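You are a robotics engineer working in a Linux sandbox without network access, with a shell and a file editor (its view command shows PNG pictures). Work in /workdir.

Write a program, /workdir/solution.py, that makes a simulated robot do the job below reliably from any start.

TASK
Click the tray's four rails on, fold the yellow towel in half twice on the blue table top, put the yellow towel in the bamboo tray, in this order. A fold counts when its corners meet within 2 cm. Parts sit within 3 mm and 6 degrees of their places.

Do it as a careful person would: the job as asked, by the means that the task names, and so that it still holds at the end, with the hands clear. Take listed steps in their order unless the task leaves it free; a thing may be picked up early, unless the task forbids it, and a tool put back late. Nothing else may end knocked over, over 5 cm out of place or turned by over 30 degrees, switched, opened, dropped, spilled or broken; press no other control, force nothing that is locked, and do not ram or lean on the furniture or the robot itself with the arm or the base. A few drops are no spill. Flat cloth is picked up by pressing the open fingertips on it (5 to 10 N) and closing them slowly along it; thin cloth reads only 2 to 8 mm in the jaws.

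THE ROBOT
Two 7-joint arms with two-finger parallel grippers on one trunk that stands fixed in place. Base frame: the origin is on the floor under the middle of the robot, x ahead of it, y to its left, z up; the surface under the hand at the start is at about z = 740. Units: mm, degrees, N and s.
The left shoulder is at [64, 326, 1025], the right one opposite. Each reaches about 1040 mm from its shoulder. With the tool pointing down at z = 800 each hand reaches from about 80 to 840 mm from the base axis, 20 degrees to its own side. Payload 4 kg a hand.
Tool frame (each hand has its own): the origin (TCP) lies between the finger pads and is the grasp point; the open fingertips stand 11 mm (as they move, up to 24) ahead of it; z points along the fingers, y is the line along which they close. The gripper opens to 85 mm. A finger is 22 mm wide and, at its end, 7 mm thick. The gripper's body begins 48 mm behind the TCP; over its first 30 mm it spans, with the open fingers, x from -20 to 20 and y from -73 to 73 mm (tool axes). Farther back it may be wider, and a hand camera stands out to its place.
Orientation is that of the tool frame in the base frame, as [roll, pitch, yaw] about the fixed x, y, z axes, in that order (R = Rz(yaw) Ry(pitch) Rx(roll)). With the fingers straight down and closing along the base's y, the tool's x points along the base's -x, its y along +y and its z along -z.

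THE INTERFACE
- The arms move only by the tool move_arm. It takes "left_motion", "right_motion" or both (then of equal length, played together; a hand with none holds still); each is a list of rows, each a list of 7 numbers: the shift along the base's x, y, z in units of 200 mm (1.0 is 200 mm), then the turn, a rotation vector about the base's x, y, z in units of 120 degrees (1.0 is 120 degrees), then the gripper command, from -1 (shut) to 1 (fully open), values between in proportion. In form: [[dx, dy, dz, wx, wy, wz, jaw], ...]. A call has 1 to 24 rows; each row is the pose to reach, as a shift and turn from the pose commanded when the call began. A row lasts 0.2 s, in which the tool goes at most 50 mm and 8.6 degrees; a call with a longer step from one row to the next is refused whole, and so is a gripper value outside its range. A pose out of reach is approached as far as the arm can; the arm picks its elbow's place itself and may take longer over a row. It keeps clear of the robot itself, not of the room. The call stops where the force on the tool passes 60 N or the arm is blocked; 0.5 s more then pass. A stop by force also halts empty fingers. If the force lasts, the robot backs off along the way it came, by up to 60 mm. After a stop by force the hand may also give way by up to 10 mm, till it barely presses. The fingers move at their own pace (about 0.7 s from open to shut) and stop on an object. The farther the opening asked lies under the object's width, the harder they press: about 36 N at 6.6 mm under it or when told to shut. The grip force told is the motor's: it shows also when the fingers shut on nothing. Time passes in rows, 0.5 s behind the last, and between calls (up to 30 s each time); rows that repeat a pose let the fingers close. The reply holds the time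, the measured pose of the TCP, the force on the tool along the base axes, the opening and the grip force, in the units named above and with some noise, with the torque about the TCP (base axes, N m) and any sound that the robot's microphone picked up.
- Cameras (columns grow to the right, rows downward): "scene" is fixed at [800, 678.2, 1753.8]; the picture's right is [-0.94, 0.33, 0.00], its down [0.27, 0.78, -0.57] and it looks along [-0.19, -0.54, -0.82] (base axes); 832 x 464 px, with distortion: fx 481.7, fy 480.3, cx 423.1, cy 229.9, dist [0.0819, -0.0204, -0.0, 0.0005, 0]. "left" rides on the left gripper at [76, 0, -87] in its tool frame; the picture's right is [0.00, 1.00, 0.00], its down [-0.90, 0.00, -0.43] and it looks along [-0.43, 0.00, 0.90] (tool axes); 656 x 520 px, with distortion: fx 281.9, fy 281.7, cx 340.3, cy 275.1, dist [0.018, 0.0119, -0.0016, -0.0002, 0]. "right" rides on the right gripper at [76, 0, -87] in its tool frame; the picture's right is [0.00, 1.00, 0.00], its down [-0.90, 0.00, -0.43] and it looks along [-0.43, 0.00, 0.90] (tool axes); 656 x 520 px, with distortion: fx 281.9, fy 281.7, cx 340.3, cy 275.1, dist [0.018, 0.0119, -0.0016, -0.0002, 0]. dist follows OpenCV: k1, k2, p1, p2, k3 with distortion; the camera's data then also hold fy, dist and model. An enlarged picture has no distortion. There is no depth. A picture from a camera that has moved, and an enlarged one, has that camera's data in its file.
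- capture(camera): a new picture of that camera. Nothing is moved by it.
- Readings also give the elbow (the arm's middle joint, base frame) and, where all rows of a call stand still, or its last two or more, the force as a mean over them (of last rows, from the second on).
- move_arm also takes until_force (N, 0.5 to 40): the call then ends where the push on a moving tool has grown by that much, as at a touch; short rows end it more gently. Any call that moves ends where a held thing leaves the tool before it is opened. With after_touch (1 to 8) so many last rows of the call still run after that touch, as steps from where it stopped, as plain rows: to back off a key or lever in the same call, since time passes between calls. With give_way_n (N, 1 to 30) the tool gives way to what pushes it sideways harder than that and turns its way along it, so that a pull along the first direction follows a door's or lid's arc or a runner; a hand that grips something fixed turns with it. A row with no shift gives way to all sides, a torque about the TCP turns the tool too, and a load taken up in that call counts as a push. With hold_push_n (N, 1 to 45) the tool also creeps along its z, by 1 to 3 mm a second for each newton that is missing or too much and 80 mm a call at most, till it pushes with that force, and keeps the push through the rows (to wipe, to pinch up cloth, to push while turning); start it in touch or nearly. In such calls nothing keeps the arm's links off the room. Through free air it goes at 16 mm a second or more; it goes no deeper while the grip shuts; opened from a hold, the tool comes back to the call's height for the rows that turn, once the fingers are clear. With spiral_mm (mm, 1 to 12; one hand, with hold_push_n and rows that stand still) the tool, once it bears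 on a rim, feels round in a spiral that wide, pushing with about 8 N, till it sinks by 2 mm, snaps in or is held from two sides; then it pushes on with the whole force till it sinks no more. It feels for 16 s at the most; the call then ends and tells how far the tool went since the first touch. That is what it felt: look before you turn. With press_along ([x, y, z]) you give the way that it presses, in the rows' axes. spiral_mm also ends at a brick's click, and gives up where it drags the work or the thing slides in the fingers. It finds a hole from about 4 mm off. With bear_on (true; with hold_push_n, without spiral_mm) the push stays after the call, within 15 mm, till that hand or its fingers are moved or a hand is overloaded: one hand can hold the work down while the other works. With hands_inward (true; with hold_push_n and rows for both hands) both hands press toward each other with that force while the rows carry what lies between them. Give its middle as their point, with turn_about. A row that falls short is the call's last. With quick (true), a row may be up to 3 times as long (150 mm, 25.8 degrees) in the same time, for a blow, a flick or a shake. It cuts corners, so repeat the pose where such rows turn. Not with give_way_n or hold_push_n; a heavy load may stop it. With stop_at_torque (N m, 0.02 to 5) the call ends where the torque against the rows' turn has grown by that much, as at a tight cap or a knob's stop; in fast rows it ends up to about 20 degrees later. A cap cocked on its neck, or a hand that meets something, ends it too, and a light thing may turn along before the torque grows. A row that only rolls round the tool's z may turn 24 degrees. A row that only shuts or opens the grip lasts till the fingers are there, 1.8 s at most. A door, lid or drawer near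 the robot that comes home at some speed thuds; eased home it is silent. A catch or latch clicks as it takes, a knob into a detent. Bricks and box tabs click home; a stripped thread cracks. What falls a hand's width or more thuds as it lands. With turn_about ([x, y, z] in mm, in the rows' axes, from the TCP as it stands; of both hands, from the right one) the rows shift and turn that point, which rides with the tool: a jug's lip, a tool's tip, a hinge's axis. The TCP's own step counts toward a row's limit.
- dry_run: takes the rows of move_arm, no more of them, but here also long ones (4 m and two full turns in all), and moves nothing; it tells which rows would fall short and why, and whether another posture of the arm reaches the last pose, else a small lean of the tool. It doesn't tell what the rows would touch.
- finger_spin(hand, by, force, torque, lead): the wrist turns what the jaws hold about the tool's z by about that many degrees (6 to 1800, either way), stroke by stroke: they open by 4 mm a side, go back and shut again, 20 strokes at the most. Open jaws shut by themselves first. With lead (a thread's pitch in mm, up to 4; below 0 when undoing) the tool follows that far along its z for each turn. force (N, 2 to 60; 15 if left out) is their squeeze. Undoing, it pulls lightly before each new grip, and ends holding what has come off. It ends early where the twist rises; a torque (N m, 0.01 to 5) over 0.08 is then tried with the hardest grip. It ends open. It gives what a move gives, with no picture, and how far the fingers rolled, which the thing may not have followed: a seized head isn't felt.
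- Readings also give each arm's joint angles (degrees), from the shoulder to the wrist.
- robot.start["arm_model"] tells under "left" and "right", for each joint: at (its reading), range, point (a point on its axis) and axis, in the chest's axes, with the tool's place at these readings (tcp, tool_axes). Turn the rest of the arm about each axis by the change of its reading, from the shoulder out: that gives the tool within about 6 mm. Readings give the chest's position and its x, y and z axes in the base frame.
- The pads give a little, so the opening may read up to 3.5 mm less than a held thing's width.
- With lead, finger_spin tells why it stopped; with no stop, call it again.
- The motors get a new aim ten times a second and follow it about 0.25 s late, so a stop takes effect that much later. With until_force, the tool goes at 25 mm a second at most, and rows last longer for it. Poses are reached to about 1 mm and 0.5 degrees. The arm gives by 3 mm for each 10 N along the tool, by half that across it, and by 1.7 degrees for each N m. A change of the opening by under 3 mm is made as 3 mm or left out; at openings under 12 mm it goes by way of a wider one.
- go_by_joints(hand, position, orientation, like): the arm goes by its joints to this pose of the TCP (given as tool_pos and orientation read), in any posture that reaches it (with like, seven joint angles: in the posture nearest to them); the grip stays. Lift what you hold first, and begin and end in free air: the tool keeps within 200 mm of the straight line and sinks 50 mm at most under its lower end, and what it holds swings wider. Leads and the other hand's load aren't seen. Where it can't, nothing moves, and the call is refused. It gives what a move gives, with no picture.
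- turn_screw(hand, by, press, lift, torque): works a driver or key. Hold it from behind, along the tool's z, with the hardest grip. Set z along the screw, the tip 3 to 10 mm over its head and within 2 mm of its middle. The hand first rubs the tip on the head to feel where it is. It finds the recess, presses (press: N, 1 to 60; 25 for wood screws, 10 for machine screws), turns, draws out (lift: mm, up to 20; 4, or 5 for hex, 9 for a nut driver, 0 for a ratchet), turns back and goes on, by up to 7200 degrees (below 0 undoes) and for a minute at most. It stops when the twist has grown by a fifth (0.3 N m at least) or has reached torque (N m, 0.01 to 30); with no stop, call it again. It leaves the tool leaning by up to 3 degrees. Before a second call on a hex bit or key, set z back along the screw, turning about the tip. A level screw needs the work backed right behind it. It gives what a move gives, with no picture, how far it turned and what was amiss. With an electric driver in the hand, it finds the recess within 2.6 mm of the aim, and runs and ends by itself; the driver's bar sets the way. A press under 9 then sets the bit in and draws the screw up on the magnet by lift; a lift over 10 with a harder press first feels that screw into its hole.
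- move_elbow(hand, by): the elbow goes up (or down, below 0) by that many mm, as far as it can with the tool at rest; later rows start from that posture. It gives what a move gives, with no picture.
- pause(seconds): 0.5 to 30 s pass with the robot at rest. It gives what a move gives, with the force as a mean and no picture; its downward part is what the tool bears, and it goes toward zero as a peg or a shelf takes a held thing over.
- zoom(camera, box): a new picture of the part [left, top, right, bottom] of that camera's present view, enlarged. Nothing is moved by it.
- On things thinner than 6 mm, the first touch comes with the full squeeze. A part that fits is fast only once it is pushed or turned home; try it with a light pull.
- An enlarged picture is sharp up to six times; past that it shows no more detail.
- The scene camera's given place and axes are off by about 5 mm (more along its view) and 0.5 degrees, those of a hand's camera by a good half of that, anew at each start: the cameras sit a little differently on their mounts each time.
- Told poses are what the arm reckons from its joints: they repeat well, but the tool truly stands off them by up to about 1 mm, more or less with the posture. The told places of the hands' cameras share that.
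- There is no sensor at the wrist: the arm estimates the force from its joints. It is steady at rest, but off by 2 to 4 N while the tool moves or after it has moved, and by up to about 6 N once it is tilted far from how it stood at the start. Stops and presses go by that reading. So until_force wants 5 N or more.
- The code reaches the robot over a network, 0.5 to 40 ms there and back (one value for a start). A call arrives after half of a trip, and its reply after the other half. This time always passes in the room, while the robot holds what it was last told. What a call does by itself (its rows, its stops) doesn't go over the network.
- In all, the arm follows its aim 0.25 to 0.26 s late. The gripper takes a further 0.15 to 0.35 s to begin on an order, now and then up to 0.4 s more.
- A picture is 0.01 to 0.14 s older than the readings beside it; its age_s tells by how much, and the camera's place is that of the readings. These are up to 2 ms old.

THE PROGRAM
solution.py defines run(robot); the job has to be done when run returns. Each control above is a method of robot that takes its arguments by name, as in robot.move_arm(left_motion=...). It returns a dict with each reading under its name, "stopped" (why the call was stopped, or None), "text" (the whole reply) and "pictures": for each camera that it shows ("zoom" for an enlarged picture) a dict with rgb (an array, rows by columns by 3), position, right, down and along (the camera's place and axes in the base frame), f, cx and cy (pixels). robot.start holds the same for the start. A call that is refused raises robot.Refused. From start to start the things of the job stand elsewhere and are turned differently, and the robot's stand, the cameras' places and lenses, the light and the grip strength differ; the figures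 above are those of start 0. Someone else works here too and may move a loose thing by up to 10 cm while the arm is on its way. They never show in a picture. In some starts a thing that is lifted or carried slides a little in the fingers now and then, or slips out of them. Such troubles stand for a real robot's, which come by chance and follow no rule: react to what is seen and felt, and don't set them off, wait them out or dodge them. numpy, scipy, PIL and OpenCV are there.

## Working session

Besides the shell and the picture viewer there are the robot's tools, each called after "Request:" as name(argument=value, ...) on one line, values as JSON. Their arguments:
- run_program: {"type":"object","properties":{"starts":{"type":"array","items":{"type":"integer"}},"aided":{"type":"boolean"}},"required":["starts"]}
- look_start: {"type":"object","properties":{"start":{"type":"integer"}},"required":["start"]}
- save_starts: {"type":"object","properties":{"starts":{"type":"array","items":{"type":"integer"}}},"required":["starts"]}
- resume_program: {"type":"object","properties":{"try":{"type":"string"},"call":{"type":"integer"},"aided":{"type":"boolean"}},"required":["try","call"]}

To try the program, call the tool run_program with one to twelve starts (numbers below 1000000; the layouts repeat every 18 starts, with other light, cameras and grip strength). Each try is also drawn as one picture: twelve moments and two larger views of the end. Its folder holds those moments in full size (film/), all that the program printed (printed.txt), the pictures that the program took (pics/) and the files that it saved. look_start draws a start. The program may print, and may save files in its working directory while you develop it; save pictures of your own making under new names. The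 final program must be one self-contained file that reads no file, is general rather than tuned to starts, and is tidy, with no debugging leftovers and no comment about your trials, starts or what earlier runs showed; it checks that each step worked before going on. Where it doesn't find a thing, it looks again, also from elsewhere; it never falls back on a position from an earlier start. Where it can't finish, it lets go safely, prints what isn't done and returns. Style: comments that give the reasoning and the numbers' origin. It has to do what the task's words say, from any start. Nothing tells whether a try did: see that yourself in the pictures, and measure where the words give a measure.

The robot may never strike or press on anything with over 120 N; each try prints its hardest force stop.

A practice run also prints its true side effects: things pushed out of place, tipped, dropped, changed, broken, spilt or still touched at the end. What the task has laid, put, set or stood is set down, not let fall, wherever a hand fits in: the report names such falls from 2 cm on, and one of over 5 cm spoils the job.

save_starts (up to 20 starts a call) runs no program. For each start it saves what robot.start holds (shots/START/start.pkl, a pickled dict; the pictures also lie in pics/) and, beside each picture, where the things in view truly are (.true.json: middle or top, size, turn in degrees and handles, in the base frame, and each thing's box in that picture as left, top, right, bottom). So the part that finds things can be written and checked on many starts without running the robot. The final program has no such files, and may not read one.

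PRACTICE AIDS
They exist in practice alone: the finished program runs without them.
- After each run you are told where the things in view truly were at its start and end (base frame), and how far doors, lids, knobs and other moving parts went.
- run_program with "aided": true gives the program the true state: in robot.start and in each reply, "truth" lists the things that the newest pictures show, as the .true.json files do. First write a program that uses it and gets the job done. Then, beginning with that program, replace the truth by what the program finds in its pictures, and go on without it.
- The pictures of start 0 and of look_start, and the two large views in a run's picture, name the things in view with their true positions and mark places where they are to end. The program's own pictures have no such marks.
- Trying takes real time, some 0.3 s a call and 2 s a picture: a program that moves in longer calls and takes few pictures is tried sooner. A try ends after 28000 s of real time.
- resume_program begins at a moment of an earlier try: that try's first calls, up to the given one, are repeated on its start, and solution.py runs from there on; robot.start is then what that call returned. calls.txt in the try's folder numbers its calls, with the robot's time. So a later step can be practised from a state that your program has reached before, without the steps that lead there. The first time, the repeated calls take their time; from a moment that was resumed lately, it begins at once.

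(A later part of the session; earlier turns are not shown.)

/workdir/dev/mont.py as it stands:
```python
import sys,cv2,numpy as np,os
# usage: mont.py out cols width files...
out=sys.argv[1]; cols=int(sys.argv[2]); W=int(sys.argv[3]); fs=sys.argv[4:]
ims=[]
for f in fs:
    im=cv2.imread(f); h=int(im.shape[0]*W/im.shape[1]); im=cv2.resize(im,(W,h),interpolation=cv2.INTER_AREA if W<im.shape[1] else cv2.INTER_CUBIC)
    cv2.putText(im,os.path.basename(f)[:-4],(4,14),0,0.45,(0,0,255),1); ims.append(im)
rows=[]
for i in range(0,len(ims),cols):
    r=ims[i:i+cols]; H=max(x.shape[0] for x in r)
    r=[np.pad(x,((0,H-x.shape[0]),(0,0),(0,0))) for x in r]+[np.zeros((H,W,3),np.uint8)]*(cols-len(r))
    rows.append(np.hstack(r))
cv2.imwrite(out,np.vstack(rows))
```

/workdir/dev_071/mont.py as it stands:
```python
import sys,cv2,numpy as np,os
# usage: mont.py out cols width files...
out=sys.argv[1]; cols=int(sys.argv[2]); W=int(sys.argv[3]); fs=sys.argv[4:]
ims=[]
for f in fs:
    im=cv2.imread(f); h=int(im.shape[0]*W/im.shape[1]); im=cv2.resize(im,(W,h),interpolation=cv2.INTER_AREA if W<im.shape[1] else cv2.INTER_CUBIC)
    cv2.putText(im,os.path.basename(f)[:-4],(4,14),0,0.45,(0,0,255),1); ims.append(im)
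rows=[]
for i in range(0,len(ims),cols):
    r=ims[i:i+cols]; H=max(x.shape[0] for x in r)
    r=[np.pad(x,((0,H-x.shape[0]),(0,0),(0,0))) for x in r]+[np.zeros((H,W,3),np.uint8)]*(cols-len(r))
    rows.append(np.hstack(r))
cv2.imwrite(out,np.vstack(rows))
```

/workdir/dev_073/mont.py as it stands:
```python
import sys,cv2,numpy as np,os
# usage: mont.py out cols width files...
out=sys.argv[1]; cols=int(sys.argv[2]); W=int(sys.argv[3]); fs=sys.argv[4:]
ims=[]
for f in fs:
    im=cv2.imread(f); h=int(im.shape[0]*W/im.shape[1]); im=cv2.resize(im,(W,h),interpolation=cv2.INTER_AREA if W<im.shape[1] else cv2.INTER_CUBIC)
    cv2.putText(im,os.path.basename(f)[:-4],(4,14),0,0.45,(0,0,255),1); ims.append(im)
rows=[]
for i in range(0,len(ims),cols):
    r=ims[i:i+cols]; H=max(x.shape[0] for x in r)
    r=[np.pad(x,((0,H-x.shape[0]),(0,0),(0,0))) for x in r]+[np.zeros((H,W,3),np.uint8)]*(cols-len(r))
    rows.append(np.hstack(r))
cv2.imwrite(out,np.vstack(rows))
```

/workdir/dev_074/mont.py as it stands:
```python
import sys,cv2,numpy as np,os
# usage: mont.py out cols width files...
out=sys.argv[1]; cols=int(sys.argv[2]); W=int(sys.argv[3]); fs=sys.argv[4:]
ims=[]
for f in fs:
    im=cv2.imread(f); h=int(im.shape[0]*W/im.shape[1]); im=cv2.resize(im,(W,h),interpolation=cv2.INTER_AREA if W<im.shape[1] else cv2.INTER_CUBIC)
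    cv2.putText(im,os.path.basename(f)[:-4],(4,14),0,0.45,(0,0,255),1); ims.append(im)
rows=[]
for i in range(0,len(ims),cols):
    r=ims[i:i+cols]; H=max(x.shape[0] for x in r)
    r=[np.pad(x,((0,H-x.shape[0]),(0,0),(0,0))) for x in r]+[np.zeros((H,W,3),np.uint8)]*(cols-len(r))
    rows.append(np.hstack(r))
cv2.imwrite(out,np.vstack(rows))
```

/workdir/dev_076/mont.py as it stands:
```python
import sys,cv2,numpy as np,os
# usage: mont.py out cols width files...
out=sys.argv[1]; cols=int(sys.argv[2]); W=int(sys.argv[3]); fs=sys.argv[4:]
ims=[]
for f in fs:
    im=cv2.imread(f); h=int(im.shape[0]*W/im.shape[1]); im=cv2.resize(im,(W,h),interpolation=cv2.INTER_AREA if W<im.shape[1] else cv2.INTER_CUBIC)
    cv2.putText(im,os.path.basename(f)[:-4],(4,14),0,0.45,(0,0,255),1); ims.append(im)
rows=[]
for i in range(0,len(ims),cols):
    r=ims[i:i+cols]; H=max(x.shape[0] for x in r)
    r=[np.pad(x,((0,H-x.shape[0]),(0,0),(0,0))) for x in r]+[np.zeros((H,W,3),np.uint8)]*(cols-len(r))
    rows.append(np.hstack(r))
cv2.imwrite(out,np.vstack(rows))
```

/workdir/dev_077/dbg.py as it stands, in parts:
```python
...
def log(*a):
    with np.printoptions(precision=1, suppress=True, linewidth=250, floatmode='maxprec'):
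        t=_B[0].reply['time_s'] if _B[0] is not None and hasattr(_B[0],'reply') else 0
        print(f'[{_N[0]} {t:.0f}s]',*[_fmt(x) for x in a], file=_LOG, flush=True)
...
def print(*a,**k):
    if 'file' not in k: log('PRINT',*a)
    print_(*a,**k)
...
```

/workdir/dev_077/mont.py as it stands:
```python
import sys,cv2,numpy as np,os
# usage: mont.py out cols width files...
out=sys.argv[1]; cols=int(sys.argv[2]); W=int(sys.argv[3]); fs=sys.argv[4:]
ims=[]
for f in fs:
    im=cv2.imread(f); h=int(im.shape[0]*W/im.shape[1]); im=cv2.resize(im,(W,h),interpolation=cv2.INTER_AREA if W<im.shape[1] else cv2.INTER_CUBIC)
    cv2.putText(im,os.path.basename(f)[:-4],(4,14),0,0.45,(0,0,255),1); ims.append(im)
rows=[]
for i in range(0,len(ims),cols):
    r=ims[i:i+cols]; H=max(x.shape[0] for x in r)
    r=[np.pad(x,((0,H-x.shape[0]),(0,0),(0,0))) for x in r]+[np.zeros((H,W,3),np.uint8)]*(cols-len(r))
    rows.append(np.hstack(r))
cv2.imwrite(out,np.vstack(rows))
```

```bash
cd /workdir; cat dev/towel.py dev/towelwork.py
```

```text
# ---------------------------------------------------------------- seeing the towel

TOWEL = np.array([450.0, 313.0])    # length and width, measured flat
CELL = 2.0


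class Shape(namedtuple("Shape", "corners faults")):
    """A quadrilateral. Side k runs from corner k to the next; its fault is how far the outline strays from it."""

    def side(self, k):
        return self.corners[k % 4], self.corners[(k + 1) % 4]

    def side_middle(self, k):
        return np.mean(self.side(k), axis=0)

    @property
    def size(self):
        """From side 2 to side 0, and from side 3 to side 1."""
        return np.array([dist(self.side_middle(k), self.side_middle(k + 2)) for k in (0, 1)])

    @property
    def lengths(self):
        return np.array([dist(*self.side(k)) for k in range(4)])

    @property
    def skew(self):
        """The difference of the diagonals."""
        return abs(dist(*self.corners[::2]) - dist(*self.corners[1::2]))


def tray_box(tray):
    return np.array([at(tray[:2] + u * way(tray[2]) * TRAY_HALF[0] + v * across(way(tray[2])) * TRAY_HALF[1], z)
                     for u in (-1, 1) for v in (-1, 1) for z in (TABLE_Z, RAIL_TOP)])


def fourfold(image):
    """Edge directions as complex numbers that are alike for edges at right angles."""
    g = ndimage.gaussian_filter(image, 0.8, order=(1, 0)) + 1j * ndimage.gaussian_filter(image, 0.8, order=(0, 1))
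    return g ** 4 / (np.abs(g) ** 2 + 1e-9)


class Cloth:
    """The towel from above, on a map of the top whose rows run along x and whose columns run along y."""

    def __init__(self, bench, view, z=TABLE_Z + 2):
        level = grid(bench.table, 0, TABLE_HALF + 60, z, CELL)
        self.view, self.xy = view, level[..., :2]
        red, self.yellow, seen = view.sample(level, view.red), view.sample(level, view.yellow), view.shows(level)
        dyed = view.sample(level, view.dyed) > 0.5
        # On the blue, all that is reddish is towel. Before wood or the floor only its dye tells it.
        on_blue = seen & (bench.inside(level) > 5) & (view.sample(level, view.region(tray_box(bench.tray))) == 0)
        mask = ndimage.binary_closing(ndimage.binary_opening(dyed, disc(1)), disc(5)) | (on_blue & (red > 0.2))
        labels, count = ndimage.label(ndimage.binary_opening(mask, disc(1)))
        self.mask = ndimage.binary_fill_holes(labels == 1 + np.bincount(labels[dyed], minlength=count + 2)[1:].argmax())
        self.area = self.mask.sum() * CELL ** 2 / TOWEL.prod()      # as a share of the flat towel's
        if self.area < 0.05:
            raise Mishap("the towel is not in the picture")
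        self.middle = self.xy[self.mask].mean(0)
        self.whole = seen[ndimage.binary_dilation(self.mask, disc(2))].all()
        self.weave = fourfold(self.yellow) * ndimage.binary_erosion(self.mask, disc(2))
        contour = max(cv2.findContours(self.mask.astype(np.uint8), cv2.RETR_EXTERNAL, cv2.CHAIN_APPROX_NONE)[0], key=len)
        cells = tuple(contour[:, 0, ::-1].T)
        self.outline = self.xy[cells]
        # The share of a disc round a point of the outline that is cloth: a quarter at a corner, half on a hem.
        share = cv2.filter2D(self.mask.astype(np.float32), -1, disc(20) / disc(20).sum())[cells]
        share += np.linspace(0, 1e-4, len(share))       # no ties
        self.pointed = ramp(-share, -0.40, -0.27) * (share == ndimage.minimum_filter1d(share, 41, mode="wrap"))

    def inner(self, k):
        """A point well on the cloth behind point k of the outline."""
        return self.xy[self.mask & (np.linalg.norm(self.xy - self.outline[k], axis=2) < 42)].mean(0)

    def has_moved(self, view):
        """Whether that picture shows blue top well within the outline, or dye well outside it."""
        level = np.dstack([self.xy, np.full(self.mask.shape, TABLE_Z + 2)])
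        depth = CELL * (ndimage.distance_transform_edt(self.mask) - ndimage.distance_transform_edt(~self.mask))
        blue, dyed = view.sample(level, view.blue) > 0.9, view.sample(level, view.dyed) > 0.9
        # What stands up from the top seems to lie farther out, the more so the lower the camera is.
        margin = 10 if self.shape(0).faults.max() < 8 and self.area > 0.4 else 70
        return (blue & (depth > margin / 3 + 3)).sum() + (dyed & (depth < -margin)).sum() > 150

    def shape(self, toward):
        """The four straight sides that the outline keeps to most. Side 0 faces along the plaid, about
        toward that heading; the others follow to the left. Cloth shears, so each side may be askew."""
        heading = toward + wrap(np.degrees(np.angle(self.weave.sum())) / 4 - toward, 90)
        lines = []
        for k in range(4):
            normals = way(heading + 90 * k + np.arange(-12.0, 12.1))
            out = self.outline @ normals
            levels = out.max(0) - np.arange(0.0, 36.0)[:, None]
            votes = (np.abs(out[:, None] - levels) < 2.5).sum(0)
            i, j = np.unravel_index(votes.argmax(), votes.shape)
            on = self.outline[np.abs(out[:, j] - levels[i, j]) < 4]
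            normal = np.linalg.eigh(np.cov(on.T) + 100 * np.eye(2) - 100 * np.outer(normals[:, j], normals[:, j]))[1][:, 0]
            normal *= np.sign(normal @ normals[:, j])
            lines.append([*normal, on.mean(0) @ normal + CELL / 2])
        lines = np.array(lines)
        corners = np.array([np.linalg.solve(lines[[k - 1, k], :2], lines[[k - 1, k], 2]) for k in range(4)])
        gaps = [np.linalg.norm(np.linspace(a, b, 60)[:, None] - self.outline, axis=2).min(1).max()
                for a, b in zip(corners, np.roll(corners, -1, 0))]
        return Shape(corners, np.maximum(gaps, (self.outline @ lines[:, :2].T - lines[:, 2]).max(0)))


# ---------------------------------------------------------------- handling cloth

def tray_gap(bench, xy):
    """How far xy lies from the tray's outline."""
    local = (np.asarray(xy) - bench.tray[:2]) @ np.array([way(bench.tray[2]), across(way(bench.tray[2]))]).T
    return np.linalg.norm(np.maximum(np.abs(local) - TRAY_HALF, 0), axis=-1)


def near_x(bench):
    """How near to the robot cloth may lie."""
    return max(bench.table[0] - TABLE_HALF[0] + 25, 390.0)


def free_y(bench, width, wanted):
    """The y nearest to wanted at which cloth of that width lies clear of the tray and of the top's left edge."""
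    return min(max(wanted, tray_box(bench.tray)[:, 1].max() + width / 2 + 30),
               bench.table[1] + TABLE_HALF[1] - width / 2 - 40)


def see_towel(bench, distance=420.0):
    """The whole towel in one picture of the right hand's camera, which is the calibrated one."""
    xy = bench.table - [50, 0] if bench.towel is None else bench.towel
    for shift in (None, (-60, 120), (-60, -200), (80, 0), (-120, 260)):
        if shift:
            xy, distance = bench.table + shift, 540.0
        for _ in range(3):
            view = bench.look_at("right", xy, distance)
            update_tray(bench, view)
            try:
                cloth = Cloth(bench, view)
            except Mishap:
                break
            bench.towel = cloth.middle
            if cloth.whole and dist(cloth.middle, xy) < 100:
                return cloth
            xy, distance = cloth.middle, min(distance + 70 * (not cloth.whole), 560.0)
    raise Stuck("the towel was not found")


def hover(bench, poses, height=110.0):
    """Bring the hands named over these poses, with the other one out of the way."""
    bench.go_empty(30, **{h: changed(poses[h], shift=height * UP) if h in poses else aside(h) for h in HANDS})


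def carry(bench, stations, step=18.0):
    """Take the held cloth through these poses of the hands, and make sure that it is still held."""
    bench.move(**{h: [s[h] for s in stations] for h in stations[0]}, step=step)
    if min(bench.width(h) for h in stations[0]) < 0.7:
        raise Mishap("the cloth slipped from the fingers")


def let_go(bench):
    """Lay down what still hangs from the hands, open them and draw them back. One that is blocked by
    the other gets a second turn."""
    for hand in 2 * HANDS:
        try:
            laden = {h: q for h, q in bench.q.items() if q[6] < 5 and bench.width(h) > 0.7 and q[2] > CARRY_Z}
            if laden:       # on a slant, so that the cloth trails out
                x, _, z = min(laden.values(), key=lambda q: q[2])[:3]
                shift = (z - 825) * np.array([0.6 * np.sign(near_x(bench) + 160 - x), 0, -1])
                bench.move(**{h: reaching(h, tip_of(q) + shift, q[3], q[4:6], 0) for h, q in laden.items()}, step=20)
        except Mishap:
            pass
        try:
            if bench.q[hand][6] < 30:
                bench.grip(hand, 50)
            q = bench.q[hand]
            if q[2] < CARRY_Z:
                bench.move(**{hand: reaching(hand, tip_of(q) + [0, 15 * SIDE[hand], CARRY_Z + 40 - q[2]], q[3], q[4:6], q[6])})
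        except Mishap:
            pass


# ---------------------------------------------------------------- spreading the towel

CORNERS = np.array([(1, -1), (1, 1), (-1, 1), (-1, -1)])      # by the signs of x and y


def plan_stroke(bench, tracks):
    """For one or two tracks on the top: the poses of the shut hands that can follow them, or None."""
    if len(tracks) == 2:        # the left hand rather takes what lies left, or farther out
        tracks = sorted(tracks, key=lambda t: -np.mean(t, axis=0) @ way(55))
        choices = [dict(zip(HANDS, order)) for order in (tracks, tracks[::-1])]
    else:
        choices = [{h: tracks[0]} for h in sorted(HANDS, key=lambda h: dist(SHOULDER[h][:2], np.mean(tracks[0], axis=0)))]
    for choice in choices:
        line = choice["left"][0] - choice["right"][0] if len(choice) == 2 else np.array([0.0, 200.0])
        # The hands need more room the farther one reaches across, and the forearms must not cross.
        reach = max(-SIDE[h] * track[0][1] for h, track in choice.items())
        if np.linalg.norm(line) < 125 + 30 * ramp(reach, 20, 140) or line[1] < 50 - abs(line[0]) / 2:
            continue
        plan = {}
        for h, track in choice.items():
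            # Side by side the hands need 150 mm; for less they lean apart. A hand on the other's side
            # of the table leans so that its wrist stays out from under the other arm.
            lean = max(0.0, 165 - np.linalg.norm(line)) / 3 * unit(line) + [0, 16 * ramp(-SIDE[h] * track[0][1], 0, 200)]
            heading = heading_near(h, track[0], angle(line) - 90, 180)
            plan[h] = [reaching(h, at(xy, TABLE_Z + 10), heading, -SIDE[h] * lean, 0) for xy in track]
        over = {h: changed(plan[h][0], shift=(0, 0, 110)) if h in plan else aside(h) for h in HANDS}
        if bench.can_do([over] + [{**over, **{h: plan[h][i] for h in plan}} for i in range(len(tracks[0]))]):
            return plan
    return None


def slide(bench, cloth, tracks, force=7):
    """Press shut fingertips on the cloth and slide them along these tracks, if they can be reached. A pinch
    near a corner would curl it for good; a fingertip just slips once the cloth is taut. A hand whose
    track stays in one place holds the cloth down there, with three times the force."""
    plan = plan_stroke(bench, tracks)
    if not plan:
        return False
    hover(bench, {h: plan[h][0] for h in plan})
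    if cloth.has_moved(bench.look(max(plan))):
        raise Mishap("the towel has been moved")
    bench.move(**{h: plan[h][0] for h in plan})
    bench.move(**{h: bench.q[h] for h in plan}, rest=6, hold_push_n=force, press_along=DOWN)
    moving = [h for h in plan if dist(plan[h][0], plan[h][-1]) > 1]
    for hand in plan.keys() - moving:
        bench.move(**{hand: bench.q[hand]}, rest=3, hold_push_n=3 * force, press_along=DOWN, bear_on=True)
    bench.move(**{h: [changed(q, shift=(bench.q[h][2] - plan[h][0][2]) * UP) for q in plan[h][1:]] for h in moving},
               step=min(12, max(dist(plan[h][0], plan[h][-1]) for h in moving) / 5), hold_push_n=force, press_along=DOWN)
    dbg_mark(bench, "slid", 0)
    bench.move(**{h: changed(plan[h][-1], shift=80 * UP) for h in plan})
    bench.part()
    bench.move(**{h: changed(bench.q[h], opening=85) for h in plan})
    return True


def handle(bench, cloth, corner):
    """Where to press on the cloth to draw out that corner (signs of x and y), and how surely it is one."""
    out = (cloth.outline - cloth.middle) * corner
    merit = out.sum(1) / 280 + cloth.pointed
    merit[(out.min(1) < 0) | (tray_gap(bench, cloth.outline) < 40) | (bench.inside(cloth.outline) < 10)] = -1
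    k = merit.argmax()
    return cloth.outline[k] + 16 * unit(cloth.inner(k) - cloth.outline[k]), max(cloth.pointed[k], 0.3) * (merit[k] > 0)


def draw_out(bench, cloth, size, drawn):
    """Slide the two corners that gain most by it to where the flat towel has them. drawn counts, for each
    corner, how much it has been drawn lately: one that did not follow must not be tried for ever."""
    half = size / 2
    centre = np.array([near_x(bench) + half[0], free_y(bench, size[1], 30)])
    starts, sure = map(np.array, zip(*(handle(bench, cloth, corner) for corner in CORNERS)))
    goals = centre + CORNERS * (half - 12)
    strokes = []
    for picks in ([0, 1], [1, 2], [2, 3], [3, 0], [0, 2], [1, 3], [0], [1], [2], [3]):
        if sure[picks].min() == 0:
            continue
        # Cloth can't be pushed. So the hands part first, and then go on only along the line between them.
        shift = np.zeros(2)
        for k in picks:
            shift = np.where((starts[k] - goals[k] - shift) * CORNERS[k] > 0, starts[k] - goals[k], shift)
        ends = goals[picks] + shift * (CORNERS[picks].sum(0) != 0)
        gain = sure[picks] ** 2 / (1 + drawn[picks]) @ np.minimum(np.linalg.norm(ends - starts[picks], axis=1) + 5, 120)
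        # A pull along a diagonal shears the weave.
        gain *= 0.6 if picks in ([0, 2], [1, 3]) else 1
        strokes.append((gain, picks, [[starts[k], goals[k] + shift, end] for k, end in zip(picks, ends)]))
    for _, picks, tracks in sorted(strokes, key=lambda stroke: -stroke[0]):
        before = drawn.copy()
        drawn /= 2
        drawn[picks] += 3       # a stroke that ends in a mishap stays counted so, and is not the next one again
        if slide(bench, cloth, tracks):
            drawn[picks] -= 2
            bench.towel = (centre + cloth.middle) / 2
            return
        drawn[:] = before
    raise Mishap("no corner of the towel can be reached")


def free_corner(bench, cloth, shape):
    """A corner that pokes out from under a flap locks it. Hold that corner down and draw the rest of
    the cloth off it. Tells whether there was one."""
    for k in np.argsort(-shape.faults):
        a, b = shape.side(k)
        inward = across(unit(b - a))
        out = (a - cloth.outline) @ inward
        tip = cloth.outline[out > out.max() - 3].mean(0) + 5 * inward
        away = unit(unit(b - a) * np.sign(((a + b) / 2 - tip) @ (b - a)) + 0.58 * inward)
        if out.max() > 12 and tray_gap(bench, tip) > 15 and bench.inside(tip) > 10:
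            return slide(bench, cloth, [[tip, tip], [tip + 200 * away, tip + 260 * away]])
    return False


def unroll(bench, cloth, shape, k):
    """Slide that side of the cloth inward: a flap folded under it clings to the table and rolls out."""
    a, b = shape.side(k)
    inward, along = unit(shape.side_middle(k + 2) - shape.side_middle(k)), unit(b - a)
    # The flaps that are left at this stage are up to 50 mm deep, and take twice that to roll out.
    for spots in ((-110, 110), (0,)):
        if slide(bench, cloth, [[(a + b) / 2 + s * along + depth * inward for depth in (70, 190)] for s in spots]):
            return


def hem_of(shape):
    """The ends of the short side by which the towel is taken, for the left hand and for the right."""
    return shape.side(1 if shape.size[0] < shape.size[1] else 2)


def spread(bench):
    """Work the towel until it lies open and within reach, and return the hem to take it by. Ripples do no
    harm, for it is hung up next; flaps do."""
    drawn, unrolled, before, freed, allowed = np.zeros(4), np.zeros(4), 0.0, False, 9.0
    for _ in range(40):
        try:
            cloth = see_towel(bench)
            shape = cloth.shape(0)
            size = TOWEL if shape.size[0] > 380 else TOWEL[::-1]
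            short = np.tile(size[::-1], 2) - shape.lengths
            tucked = shape.faults.max() > allowed or short.max() > 15
            placed = all(in_reach(h, pose(at(corner + 28 * unit(cloth.middle - corner), 820), 0))
                         and bench.inside(corner) > 12 for h, corner in zip(HANDS, hem_of(shape)))
            if not tucked and shape.skew < 25 and placed:
                return hem_of(shape)
            if tucked and 0.8 < cloth.area < before + 0.08:       # drawing the corners out gains no more
                freed = not freed and free_corner(bench, cloth, shape)
                if not freed:
                    k = np.argmax(shape.faults + np.maximum(np.roll(short, 1), np.roll(short, -1)) / 2 - 15 * unrolled)
                    unrolled[k] += 1
                    allowed += 3 * (cloth.area > 0.97 and short.max() < 15)     # a small dog-ear may have to stay
                    drawn[:], before = 0, 0.0
                    unroll(bench, cloth, shape, k)
            else:
                before = cloth.area
                draw_out(bench, cloth, size, drawn)
        except Mishap as mishap:
            print("Trying again, because", mishap)
            let_go(bench)
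    raise Stuck("the towel would not lie flat")
```

```bash
cd /workdir; ls runs | sed 's/_start.*//' | sort | uniq -c | tail -16 | tr '\n' ' '; cat dev/an6.py | head -30; python3 dev/an6.py 084 | cut -c1-260
```

```text
      1 068       1 069       1 070      12 071      12 072      12 073      12 074       1 075      12 076      12 077       1 079       1 080       1 081       1 082       1 083      12 084 # fold 2 in detail
import re,sys,glob,json,numpy as np
C=lambda l:np.array(json.loads(re.search(r'\[\[.*?\]\]',l).group(0)),float)
fr=lambda a:np.array([[np.cos(np.radians(a)),np.sin(np.radians(a)),0],[-np.sin(np.radians(a)),np.cos(np.radians(a)),0],[0,0,1]])
S=lambda v:'('+' '.join('%3d'%x for x in np.round(v))+')'
for run in sys.argv[1:]:
  for d in sorted(glob.glob(f'/workdir/runs/{run}_*')):
    L=open(d+'/log.txt').read().split('\n'); order=None; on=False; out=d[-12:].replace('_start','.')
    for i,l in enumerate(L):
        if 'TRIAL (' in l: held=C(L[i+1])[:,2]
        if 'FOLD1' in l:
            c=C(L[i-1]); o=np.argsort(c[:,1]); order=[*sorted(o[:2],key=lambda k:held[k]),*sorted(o[2:],key=lambda k:held[k])]; on=True
        if 'FOLD2' in l:
            on=False; c=C(L[i-1])[order]; r=(c-c[2])@fr(65).T
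            print(out,'\n      END P2t',S(r[3]),'P1t',S(r[1]),'P1b',S(r[0]))
        if not on: continue
        if 'corners (' in l and 'pinched' not in L[i-1]: seen=np.array([float(x) for x in re.findall(r'-?\d+\.?\d*',l.split('corners')[1])])[2:]
        if 'TRIAL' in l: out+=' len'+l.split('crease')[1]
        if 'tips' in l:
            c=C(l)[order]; t=C(l.split('tips')[1]); tag=l.split(']')[1].split('[')[0].strip()
            if tag=='scooped': out+=' scoop t'+S((c[1]-t[1])[:2])+' b'+S((c[0]-t[1])[:2])
            if tag=='at C': out+=' seen-P2b'+S(((np.append(seen,0)-c[2])@fr(65).T)[:2])+' P2t'+S(((c[3]-c[2])@fr(65).T)[:2])+'\n      held t'+S((c[1]-t[1])@fr(65).T)+' b'+S((c[0]-t[1])@fr(65).T); p=c[2]
            if tag=='open': out+=' open t'+S((c[1]-t[1])@fr(65).T)+' b'+S((c[0]-t[1])@fr(65).T)+' tip-P2b'+S(((t[1]-c[2])@fr(65).T)[:2]); q=c
            if tag=='off': out+=' off dt'+S(((c[1]-q[1])@fr(65).T)[:2])+' db'+S(((c[0]-q[0])@fr(65).T)[:2])+' dP2b'+S(((c[2]-p)@fr(65).T)[:2])
084.191 scoop t(-27 -28) b(-32 -24) len (163.5 158.5) seen-P2b(  1   0) P2t(  3  12)
      held t(-24 -28  22) b(-27 -23  17) open t(-23 -33  10) b(-27 -30   7) tip-P2b( 27  42) off dt( -6  -4) db( -4  -7) dP2b(  0  -3) 
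      END P2t (  3  12  -2) P1t ( -2   6   5) P1b ( -3   5   3)
084.192 scoop t(-28 -29) b(-25 -31) len (161.5 102.5) seen-P2b(  1   0) P2t(  4   7)
      held t(-27 -26  20) b(-24 -28  19) open t(-26 -33   8) b(-24 -33   7) tip-P2b( 29  39) off dt( -5  -4) db( -3  -7) dP2b(  0   0) 
      END P2t (  5   7  -2) P1t ( -1   2   5) P1b (  2  -1   4)
084.193 scoop t(-15 -29) b(-25 -24) len (159.5 111.5) seen-P2b(  1  -1) P2t(  3  13)
      held t(-16 -26  22) b(-24 -22  17) open t(-16 -32  12) b(-24 -29   6) tip-P2b( 29  39) off dt( -6  -6) db( -4  -8) dP2b( -1   0) 
      END P2t (  3  12   0) P1t (  7   1   6) P1b (  1   2   4)
084.194 scoop t(  3 -27) b(-26 -30) open t( 19   8 -18) b(  6  30 -20) tip-P2b(-287 -173) off dt(  0   0) db(  0   0) dP2b(273 234) 
      END P2t ( -3   0   6) P1t (-268 -166   2) P1b (-281 -143   0)
084.194 scoop t(  3 -27) b(-26 -30) open t( 19   8 -18) b(  6  30 -20) tip-P2b(-287 -173) off dt(  0   0) db(  0   0) dP2b(273 234) 
      END P2t ( -2  -2   6) P1t (-265 -172   2) P1b (-281 -145   0)
084.194 scoop t(  3 -27) b(-26 -30) open t( 19   8 -18) b(  6  30 -20) tip-P2b(-287 -173) off dt(  0   0) db(  0   0) dP2b(273 234) 
      END P2t (-10  -2   7) P1t (-263 -178   2) P1b (-278 -149   0)
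084.194 scoop t(  3 -27) b(-26 -30) open t( 19   8 -18) b(  6  30 -20) tip-P2b(-287 -173) off dt(  0   0) db(  0   0) dP2b(273 234) 
      END P2t ( -9  -3   6) P1t (-267 -177   1) P1b (-278 -149   0)
084.194 scoop t(  3 -27) b(-26 -30) open t( 19   8 -18) b(  6  30 -20) tip-P2b(-287 -173) off dt(  0   0) db(  0   0) dP2b(273 234) 
      END P2t ( 10  37   0) P1t (  7   4   3) P1b (  0   4   2)
084.195 scoop t(-27 -26) b(-26 -31) len (162.5 121.5) seen-P2b(  0  -1) P2t( 16   2)
      held t(-30 -24  18) b(-27 -28  19) open t(-26 -30   4) b(-25 -35   7) tip-P2b( 30  40) off dt( -4  -4) db( -4  -6) dP2b( -2  -2) 
      END P2t ( 17   2   0) P1t (  1   7   3) P1b (  2   0   3)
084.196 scoop t(-26 -28) b(-23 -25) len (163.5 95.5) seen-P2b(  0  -1) P2t( -3  23)
      held t(-30 -22  20) b(-25 -20  16) open t(-23 -28  15) b(-21 -29  10) tip-P2b( 26  39) off dt( -3  -9) db( -3 -12) dP2b(  0   1) 
      END P2t ( -1  24   0) P1t (  0   1   4) P1b (  3  -1   3)
084.197 scoop t(-21 -28) b(-28 -28) open t( 11  25 -19) b(  6  28 -21) tip-P2b(-293 -161) off dt(  0   0) db(  0   0) dP2b(229 261) 
      END P2t (  5  -3   1) P1t (-282 -136   2) P1b (-287 -133   0)
084.197 scoop t(-21 -28) b(-28 -28) open t( 11  25 -19) b(  6  28 -21) tip-P2b(-293 -161) off dt(  0   0) db(  0   0) dP2b(229 261) 
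      END P2t (  4  -2   1) P1t (-286 -128   2) P1b (-290 -129   0)
084.197 scoop t(-21 -28) b(-28 -28) open t( 11  25 -19) b(  6  28 -21) tip-P2b(-293 -161) off dt(  0   0) db(  0   0) dP2b(229 261) 
      END P2t (  2  14   0) P1t ( 10   2   5) P1b (  2  -1   4)
084.198 scoop t(-27 -24) b(-26 -28) len (160.5 172.5) seen-P2b(  1   0) P2t(  2  12)
      held t(-28 -23  19) b(-26 -24  17) open t(-26 -29   5) b(-26 -33   6) tip-P2b( 28  43) off dt( -4  -3) db( -5  -6) dP2b( -1  -3) 
      END P2t (  3  11  -1) P1t ( -2  10   4) P1b ( -2   4   3)
084.199 scoop t(-25 -27) b(-26 -29) len (163.5 162.5) seen-P2b(  0   1) P2t( 13   7)
      held t(-24 -28  21) b(-25 -26  18) open t(-17 -37  12) b(-19 -35  10) tip-P2b( 31  39) off dt( -2  -8) db( -2  -9) dP2b( -4   1) 
      END P2t ( 14   6   0) P1t ( 12  -7   4) P1b (  9  -6   2)
084.200 scoop t( -7 -23) b(-28 -31) open t( 21  20 -19) b(  2  29 -19) tip-P2b(-285 -169) off dt(  0   0) db(  0   0) dP2b(251 210) 
      END P2t (  6   2   7) P1t (-264 -150   2) P1b (-283 -140   2)
084.200 scoop t( -7 -23) b(-28 -31) open t( 21  20 -19) b(  2  29 -19) tip-P2b(-285 -169) off dt(  0   0) db(  0   0) dP2b(251 210) 
      END P2t (  5   2   6) P1t (-277 -132   2) P1b (-292 -123   3)
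084.200 scoop t( -7 -23) b(-28 -31) open t( 21  20 -19) b(  2  29 -19) tip-P2b(-285 -169) off dt(  0   0) db(  0   0) dP2b(251 210) 
      END P2t ( -3   3  -1) P1t ( -9  11   1) P1b ( -2   1   5)
084.201 scoop t(-22 -25) b(  3 -34) len (173.5 94.5) seen-P2b( -5   3) P2t( -9   5)
      held t(-23 -23  17) b(  8 -31  23) open t(-21 -29   7) b(  7 -38  15) tip-P2b( 24  38) off dt( -6  -1) db( -5 -15) dP2b( -3   4) 
      END P2t ( -7   4   0) P1t ( -2   9   4) P1b ( 26 -14   5)
084.202 scoop t(  2 -27) b(-28 -27) open t( 19   4 -18) b(  4  29 -17) tip-P2b(-285 -169) off dt(  0   0) db(  0   0) dP2b(259 206) 
      END P2t (  6  -8   1) P1t (-266 -165   2) P1b (-281 -140   3)
084.202 scoop t(  2 -27) b(-28 -27) open t( 19   4 -18) b(  4  29 -17) tip-P2b(-285 -169) off dt(  0   0) db(  0   0) dP2b(259 206) 
      END P2t (  4  -1   1) P1t (-262 -160   2) P1b (-281 -140   3)
084.202 scoop t(  2 -27) b(-28 -27) open t( 19   4 -18) b(  4  29 -17) tip-P2b(-285 -169) off dt(  0   0) db(  0   0) dP2b(259 206) 
      END P2t (  4  -2   1) P1t (-274 -144   2) P1b (-283 -139   3)
084.202 scoop t(  2 -27) b(-28 -27) open t( 19   4 -18) b(  4  29 -17) tip-P2b(-285 -169) off dt(  0   0) db(  0   0) dP2b(259 206) 
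      END P2t (  4  -3   1) P1t (-283 -136   2) P1b (-285 -139   2)
084.202 scoop t(  2 -27) b(-28 -27) open t( 19   4 -18) b(  4  29 -17) tip-P2b(-285 -169) off dt(  0   0) db(  0   0) dP2b(259 206) 
      END P2t (  0  14  -2) P1t ( -2  10   4) P1b ( -2   4   4)
```

```bash
cd /workdir; for r in 074 076 077 084; do python3 dev/an4.py $r | grep -a "FOLD2 \|STOWED\|^[0-9]" | sed 's/^\([0-9]*\) .*/\1/' | cut -c1-62 | awk '/^[0-9]/{printf "\n%s",$0;next} !/MAX [0-9][0-9][0-9]/{printf "%s",$0}'; done
```

```text
(no output)
```

```bash
cd /workdir; cat > dev/an10.py <<'E'
# one line a try: after ironing, fold 2, stow
import re,sys,glob,json,numpy as np
C=lambda l:np.array(json.loads(re.search(r'\[\[.*?\]\]',l).group(0)),float)
fr=lambda a:np.array([[np.cos(np.radians(a)),np.sin(np.radians(a))],[-np.sin(np.radians(a)),np.cos(np.radians(a))]])
S=lambda v:'(%3d %3d)'%tuple(np.round(v))
mx=lambda c:np.linalg.norm(c[:,None]-c,axis=2).max()
for run in sys.argv[1:]:
 for d in sorted(glob.glob(f'/workdir/runs/{run}_*')):
    L=open(d+'/log.txt').read().split('\n'); out={}; order=None
    for i,l in enumerate(L):
        try:
            if 'TRIAL (' in l: held=C(L[i+1])[:,2]
            if 'FOLD1' in l:
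                c=C(L[i-1]); o=np.argsort(c[:,1]); order=[*sorted(o[:2],key=lambda k:held[k]),*sorted(o[2:],key=lambda k:held[k])]; c=c[order]
                out['a']='F1 %s%s'%(S((c[1]-c[0])[:2]),S((c[3]-c[2])[:2]))
            if 'IRON1' in l:
                c=C(L[i-1])[order]; out['b']='ir %s%s'%(S((c[1]-c[0])[:2]),S((c[3]-c[2])[:2]))
            for tag,a in (('FOLD2',65),('STOWED',90)):
                if tag in l:
                    c=C(L[i-1])[order]; r=(c-c[2])[:,:2]@fr(a).T
                    out[tag]='| %2d %s%s%s'%(round(mx(c)),S(r[3]),S(r[1]),S(r[0]))
        except Exception: pass
    print(d[-12:].replace('_start','.'),*out.values())
E
echo "P2t P1t P1b"; python3 dev/an10.py 074 076 077 084
```

```text
P2t P1t P1b
074.144 F1 ( 16   8)( 11  -7) ir (  5   2)(  4  -1) | 23 (  0  16)(  6  -4)(  2  -7) | 12 (  6   1)(  9  -6)(  3  -3)
074.145 F1 (  8  -2)(  5  -8) ir (  6  -5)(  2  -5) | 33 (  0  23)( 16  -6)(  4  -7) | 50 ( 48  12)( 35 -17)( 23 -15)
074.146 F1 (  9 -10)( 12 -16) ir (  5 -12)( -5 -14)
074.147
074.148
074.150
074.151 F1 (  9  -3)(  8  -2) ir (  2  -3)(  4  -2) | 166 (-48  57)(-36  66)( 46 159) | 219 (-168 140)(-130 105)(-47 100)
074.153 F1 ( 18  -2)( 23 -12) ir ( 37  -2)( 28  -4)
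074.155 F1 ( 20  -4)(  3  -8) ir (  4  -5)( -8  -6) | 21 ( -7  15)(  5   4)( -3   6) | 39 (  2  15)( 33  10)( 31  -9)
074.157 F1 ( 13   5)( 11 -10) ir (  6  -1)(  3  -2) | 98 (-27  66)( 25 -17)( 13  16)
074.159 F1 (  2   3)( 12   4) ir (  0   4)(  6   3) | 17 (  0  16)(  2   4)( -6   1) | 159 (-139  -1)(-142  68)(-42   2)
074.160 F1 (  1  12)( 13  -3) ir ( -2   2)( 11   0) | 12 (  8   9)(  4   1)(  1   0) | 10 ( 10   0)(  2   1)(  4  -1)
076.162
076.163 F1 (  9  16)( 19   6) ir (  8  20)( 12   8) | 24 (  8  -1)(  5  20)( -8  17) | 30 (  8  -9)( -4  19)( -7   7)
076.164 F1 ( 23   4)( 23   8) ir (  0  15)( 17   6) | 78 ( 54  56)(  4   3)(  3  -1) | 26 ( 13  23)( -3  14)(  4   1)
076.165 F1 ( 26   7)( 31   0) ir (  3   3)(  7   2) | 211 (174 -17)( 78 171)( -5  12)
076.166 F1 ( -5   5)( 51 -10) ir (-10   4)( 37  -5) | 302 ( 10 -33)(-287 -87)(-260 -152)
076.167 F1 ( 37  10)( 18   7) ir ( -3  11)( 12   9) | 321 (  7   1)(-248 -155)(-272 -158)
076.168 F1 (  8   5)( 12   2) ir ( -3  10)(  8   6) | 55 ( 13  -8)( 48  25)( -3   3) | 58 ( 19  -5)(-13  40)(-10  18)
076.169 F1 ( 11   8)( 16   4) ir ( -1   9)(  7   8) | 245 ( 76  65)(155 189)( 12   5)
076.170 F1 ( 14  10)( 21  -2) ir ( 23  10)( 11   3) | 273 (160 -17)(197 189)( 49  41)
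076.172 F1 (  5  16)( 10  -6) ir (  2  -1)(  8  -2) | 33 (  8   6)( 31   9)( -1   9) | 36 (  4   8)(-11  33)(-11  19)
076.173 F1 ( 34  13)(  6   0) ir ( 37  21)(  6   0) | 263 (145  50)(193 177)( 11  11)
076.174 F1 (-26  11)( -6   3) ir (-27   6)( -7   5) | 33 ( -1  14)(  7   7)( 26  -4) | 29 (  2   1)(  3  12)( 28  -2)
077.175 F1 ( 20   3)( 14  -2) ir (  6   0)(  3   0) | 20 (  1  12)( 16   0)( 15   0) | 36 ( 14 -24)( 19  -6)( 24 -26)
077.176
077.177 F1 ( 17   2)( 11  -1) ir ( 12   1)( 11   1) | 72 (  5   7)( 38  28)( 50  51) | 66 (  4  -1)(  4  29)( 36  55)
077.178 F1 ( 12   9)( 16  -1) ir (  5   4)( 10   3) | 13 (  3  12)(  1   8)( -5   4) | 21 ( -3  13)(-10  18)( -3   2)
077.179 F1 (  9   7)( 15   0) ir (  2   5)(  5   4) | 43 (-10  41)(  5  34)( -1  26) | 48 (-15  46)(-10  23)(-24  34)
077.181 F1 ( 40   3)( 12   2) ir ( 30   5)(  3   2) | 20 (  1  19)( 14   4)( -3   9) | 23 ( 10   0)( 16  12)( -3  19)
077.182 F1 (  2  -3)( 12   6) ir ( -1   1)(  6   3) | 19 (  1  19)(  7  10)( -1   9) | 29 ( 14  -7)( -3  16)(  3   4)
077.183 F1 ( 21   6)( 12  -2) ir ( 19   7)(  5   3) | 34 ( -2  26)(  1  12)(  1  34) | 40 (  5   1)(-30  21)(-29  19)
077.185 F1 ( 17  11)( 13  -8) ir (-12  16)(  4   0) | 15 (  5  11)( -1   6)(  8  -2) | 17 (  9   4)( -5  12)(  6   1)
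077.187
077.188 F1 (  8   0)( 16   1) ir (  7   0)(  5   1) | 12 (  4   7)(  3   4)( -4   1) | 18 (  4   2)(-10  13)( -2   0)
077.190 F1 (  4   3)(  8   1) ir ( -3   3)(  8   3) | 14 ( -1  14)( -5  10)( -2   5) | 33 (  7  -7)(-11  21)(  0   1)
084.191 F1 ( 10   9)( 23 -11) ir ( -2   1)(  9   0) | 13 (  3  12)( -2   6)( -3   5) | 13 (  4   2)( -2  12)(  2   0)
084.192 F1 (  6  10)( 15  -2) ir ( -5   4)( 10   5) | 10 (  5   7)( -1   2)(  2  -1) | 10 (  6  -2)(  1   3)(  3  -1)
084.193 F1 ( 15   0)( 13  -6) ir (  6  -2)(  3  -2) | 13 (  3  12)(  7   1)(  1   2) | 14 (  2   8)(  9  -3)(  1   0)
084.194 F1 ( 37   4)( 20  -4) ir ( 30   6)(  2   3) | 38 ( 10  37)(  7   4)(  0   4) | 25 ( 15  20)(  0   8)( -4   7)
084.195 F1 (  9   6)( 14   3) ir ( -2   6)( 14   4) | 17 ( 17   2)(  1   7)(  2   0) | 19 ( 10   0)( -1  15)(  3  -1)
084.196 F1 ( 15  -3)( 15  -2) ir ( -2  -3)(  4  -3) | 25 ( -1  24)(  0   1)(  3  -1) | 23 (-10  18)( -9  15)(  3  -1)
084.197 F1 (  7   2)( 15   1) ir (  2   4)(  5   3) | 16 (  2  14)( 10   2)(  2  -1) | 10 (  0   2)(  4   8)(  1  -1)
084.198 F1 (  3   2)( 13   1) ir ( -1   5)( 11   4) | 11 (  3  11)( -2  10)( -2   4) | 12 (  0   2)( -5  11)( -2   2)
084.199 F1 (  5   4)( 11   2) ir ( -1   3)(  3   3) | 15 ( 14   6)( 12  -7)(  9  -6) | 48 ( 31 -36)( 12 -17)( 23 -33)
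084.200 F1 ( 38   9)( 11   5) ir ( 20  12)(  1   7) | 14 ( -3   3)( -9  11)( -2   1) | 21 (  0   1)(-10  18)( -3   0)
084.201 F1 (  3   9)( 14   3) ir (-24  13)(  0  10) | 39 ( -7   4)( -2   9)( 26 -14) | 181 (-148  47)(-155  85)( -3  14)
084.202 F1 ( 30   3)( 14   1) ir ( 27   6)( 11   4) | 14 (  0  14)( -2  10)( -2   4) | 12 (  3   6)( -4  11)(  1   1)
```

```bash
cd /workdir; ls runs/084_start201/c*.png | tail -7; sed -n 46,56p runs/084_start201/log.txt | cut -c1-200; sed -n 284,322p runs/084_start201/calls.txt | cut -c1-170; python3 dev/mont.py pics/m.png 4 380 runs/084_start201/c284.png runs/084_start201/c320.png runs/084_start201/c356.png runs/084_start201/c398.png runs/084_start199/c616.png runs/084_start199/c661.png runs/084_start194/c399.png runs/084_start194/c471.png
```

```text
runs/084_start201/c233.png
runs/084_start201/c284.png
runs/084_start201/c320.png
runs/084_start201/c356.png
runs/084_start201/c398.png
runs/084_start201/c417.png
runs/084_start201/c448.png
[275 385s] TRIAL (0.91 4.00) crease (-1.00 0.00)
[276 385s]   at C [[513,-25,55],[427,-25,3],[426,284,1],[514,289,56]] (100 309 104 314 326 330) w 2.90 2.30 tips [[514,273,54],[514,-6,55]] top 71
[279 388s]   open [[430,-17,3],[427,-26,1],[426,284,1],[440,287,2]] (10 310 14 304 301 313) w 44.5 43.9 tips [[458,272,32],[463,-6,31]] top 26
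[281 391s]   off [[430,-17,3],[427,-26,1],[426,284,1],[440,287,2]] (10 310 14 304 301 313) w 44.5 43.9 tips [[458,273,111],[462,-6,111]] top 26
[284 394s] see 0.51 [[430,-17,743],[427,-26,741],[426,284,741],[440,287,742]] (10 310 14 304 301 313) 0.50 766
[284 394s] FOLD1 [322.1 228.8 322.5 221. ] [ 5.8 12.  12.   5.6] 5.21 misfit 12.0
[320 438s] see 0.52 [[399,-21,743],[421,-33,743],[422,285,741],[424,292,741]] (25 318 7 314 307 325) 0.51 757
[320 438s] IRON1 [316.8 224.4 329.6 227.8] [ 4.3  4.2 10.4 10.4] 12.9 misfit 13.6
[356 479s] see 0.52 [[396,-22,743],[420,-35,743],[421,282,741],[421,292,742]] (27 317 10 315 305 327) 0.52 757
[356 479s] IRON1 [313.9 224.9 329.5 232.3] [ 4.1  3.2 11.6 11.6] 10.8 misfit 16.5
[363 489s]   pinched [[406,-31,2],[432,-44,3],[427,273,1],[427,284,2]] (29 317 11 316 305 328) w 7.20 85.1 tips [[606,-2,1],[399,-400,256]] top 22
284 393.9 s capture
285 394.1 s dry_run
286 394.1 s dry_run
287 397.2 s move_arm
288 397.3 s capture
289 398.6 s move_arm
290 400.5 s move_arm
291 401.9 s move_arm
292 403.6 s move_arm
293 404.9 s move_arm
294 404.9 s dry_run
295 406.7 s move_arm
296 408.5 s move_arm
297 408.5 s dry_run
298 408.5 s dry_run
299 411.2 s move_arm
300 411.2 s capture
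301 413.1 s move_arm
302 415.1 s move_arm
303 416.4 s move_arm
304 418.1 s move_arm
305 419.4 s move_arm
306 419.4 s dry_run
307 421.1 s move_arm
308 422.9 s move_arm
309 422.9 s dry_run
310 422.9 s dry_run
311 426.8 s move_arm
312 426.8 s capture
313 428.8 s move_arm
314 430.7 s move_arm
315 432.4 s move_arm
316 433.7 s move_arm
317 435.9 s move_arm
318 435.9 s dry_run
319 437.7 s move_arm
320 437.7 s capture
321 438.0 s dry_run
322 438.0 s dry_run
```

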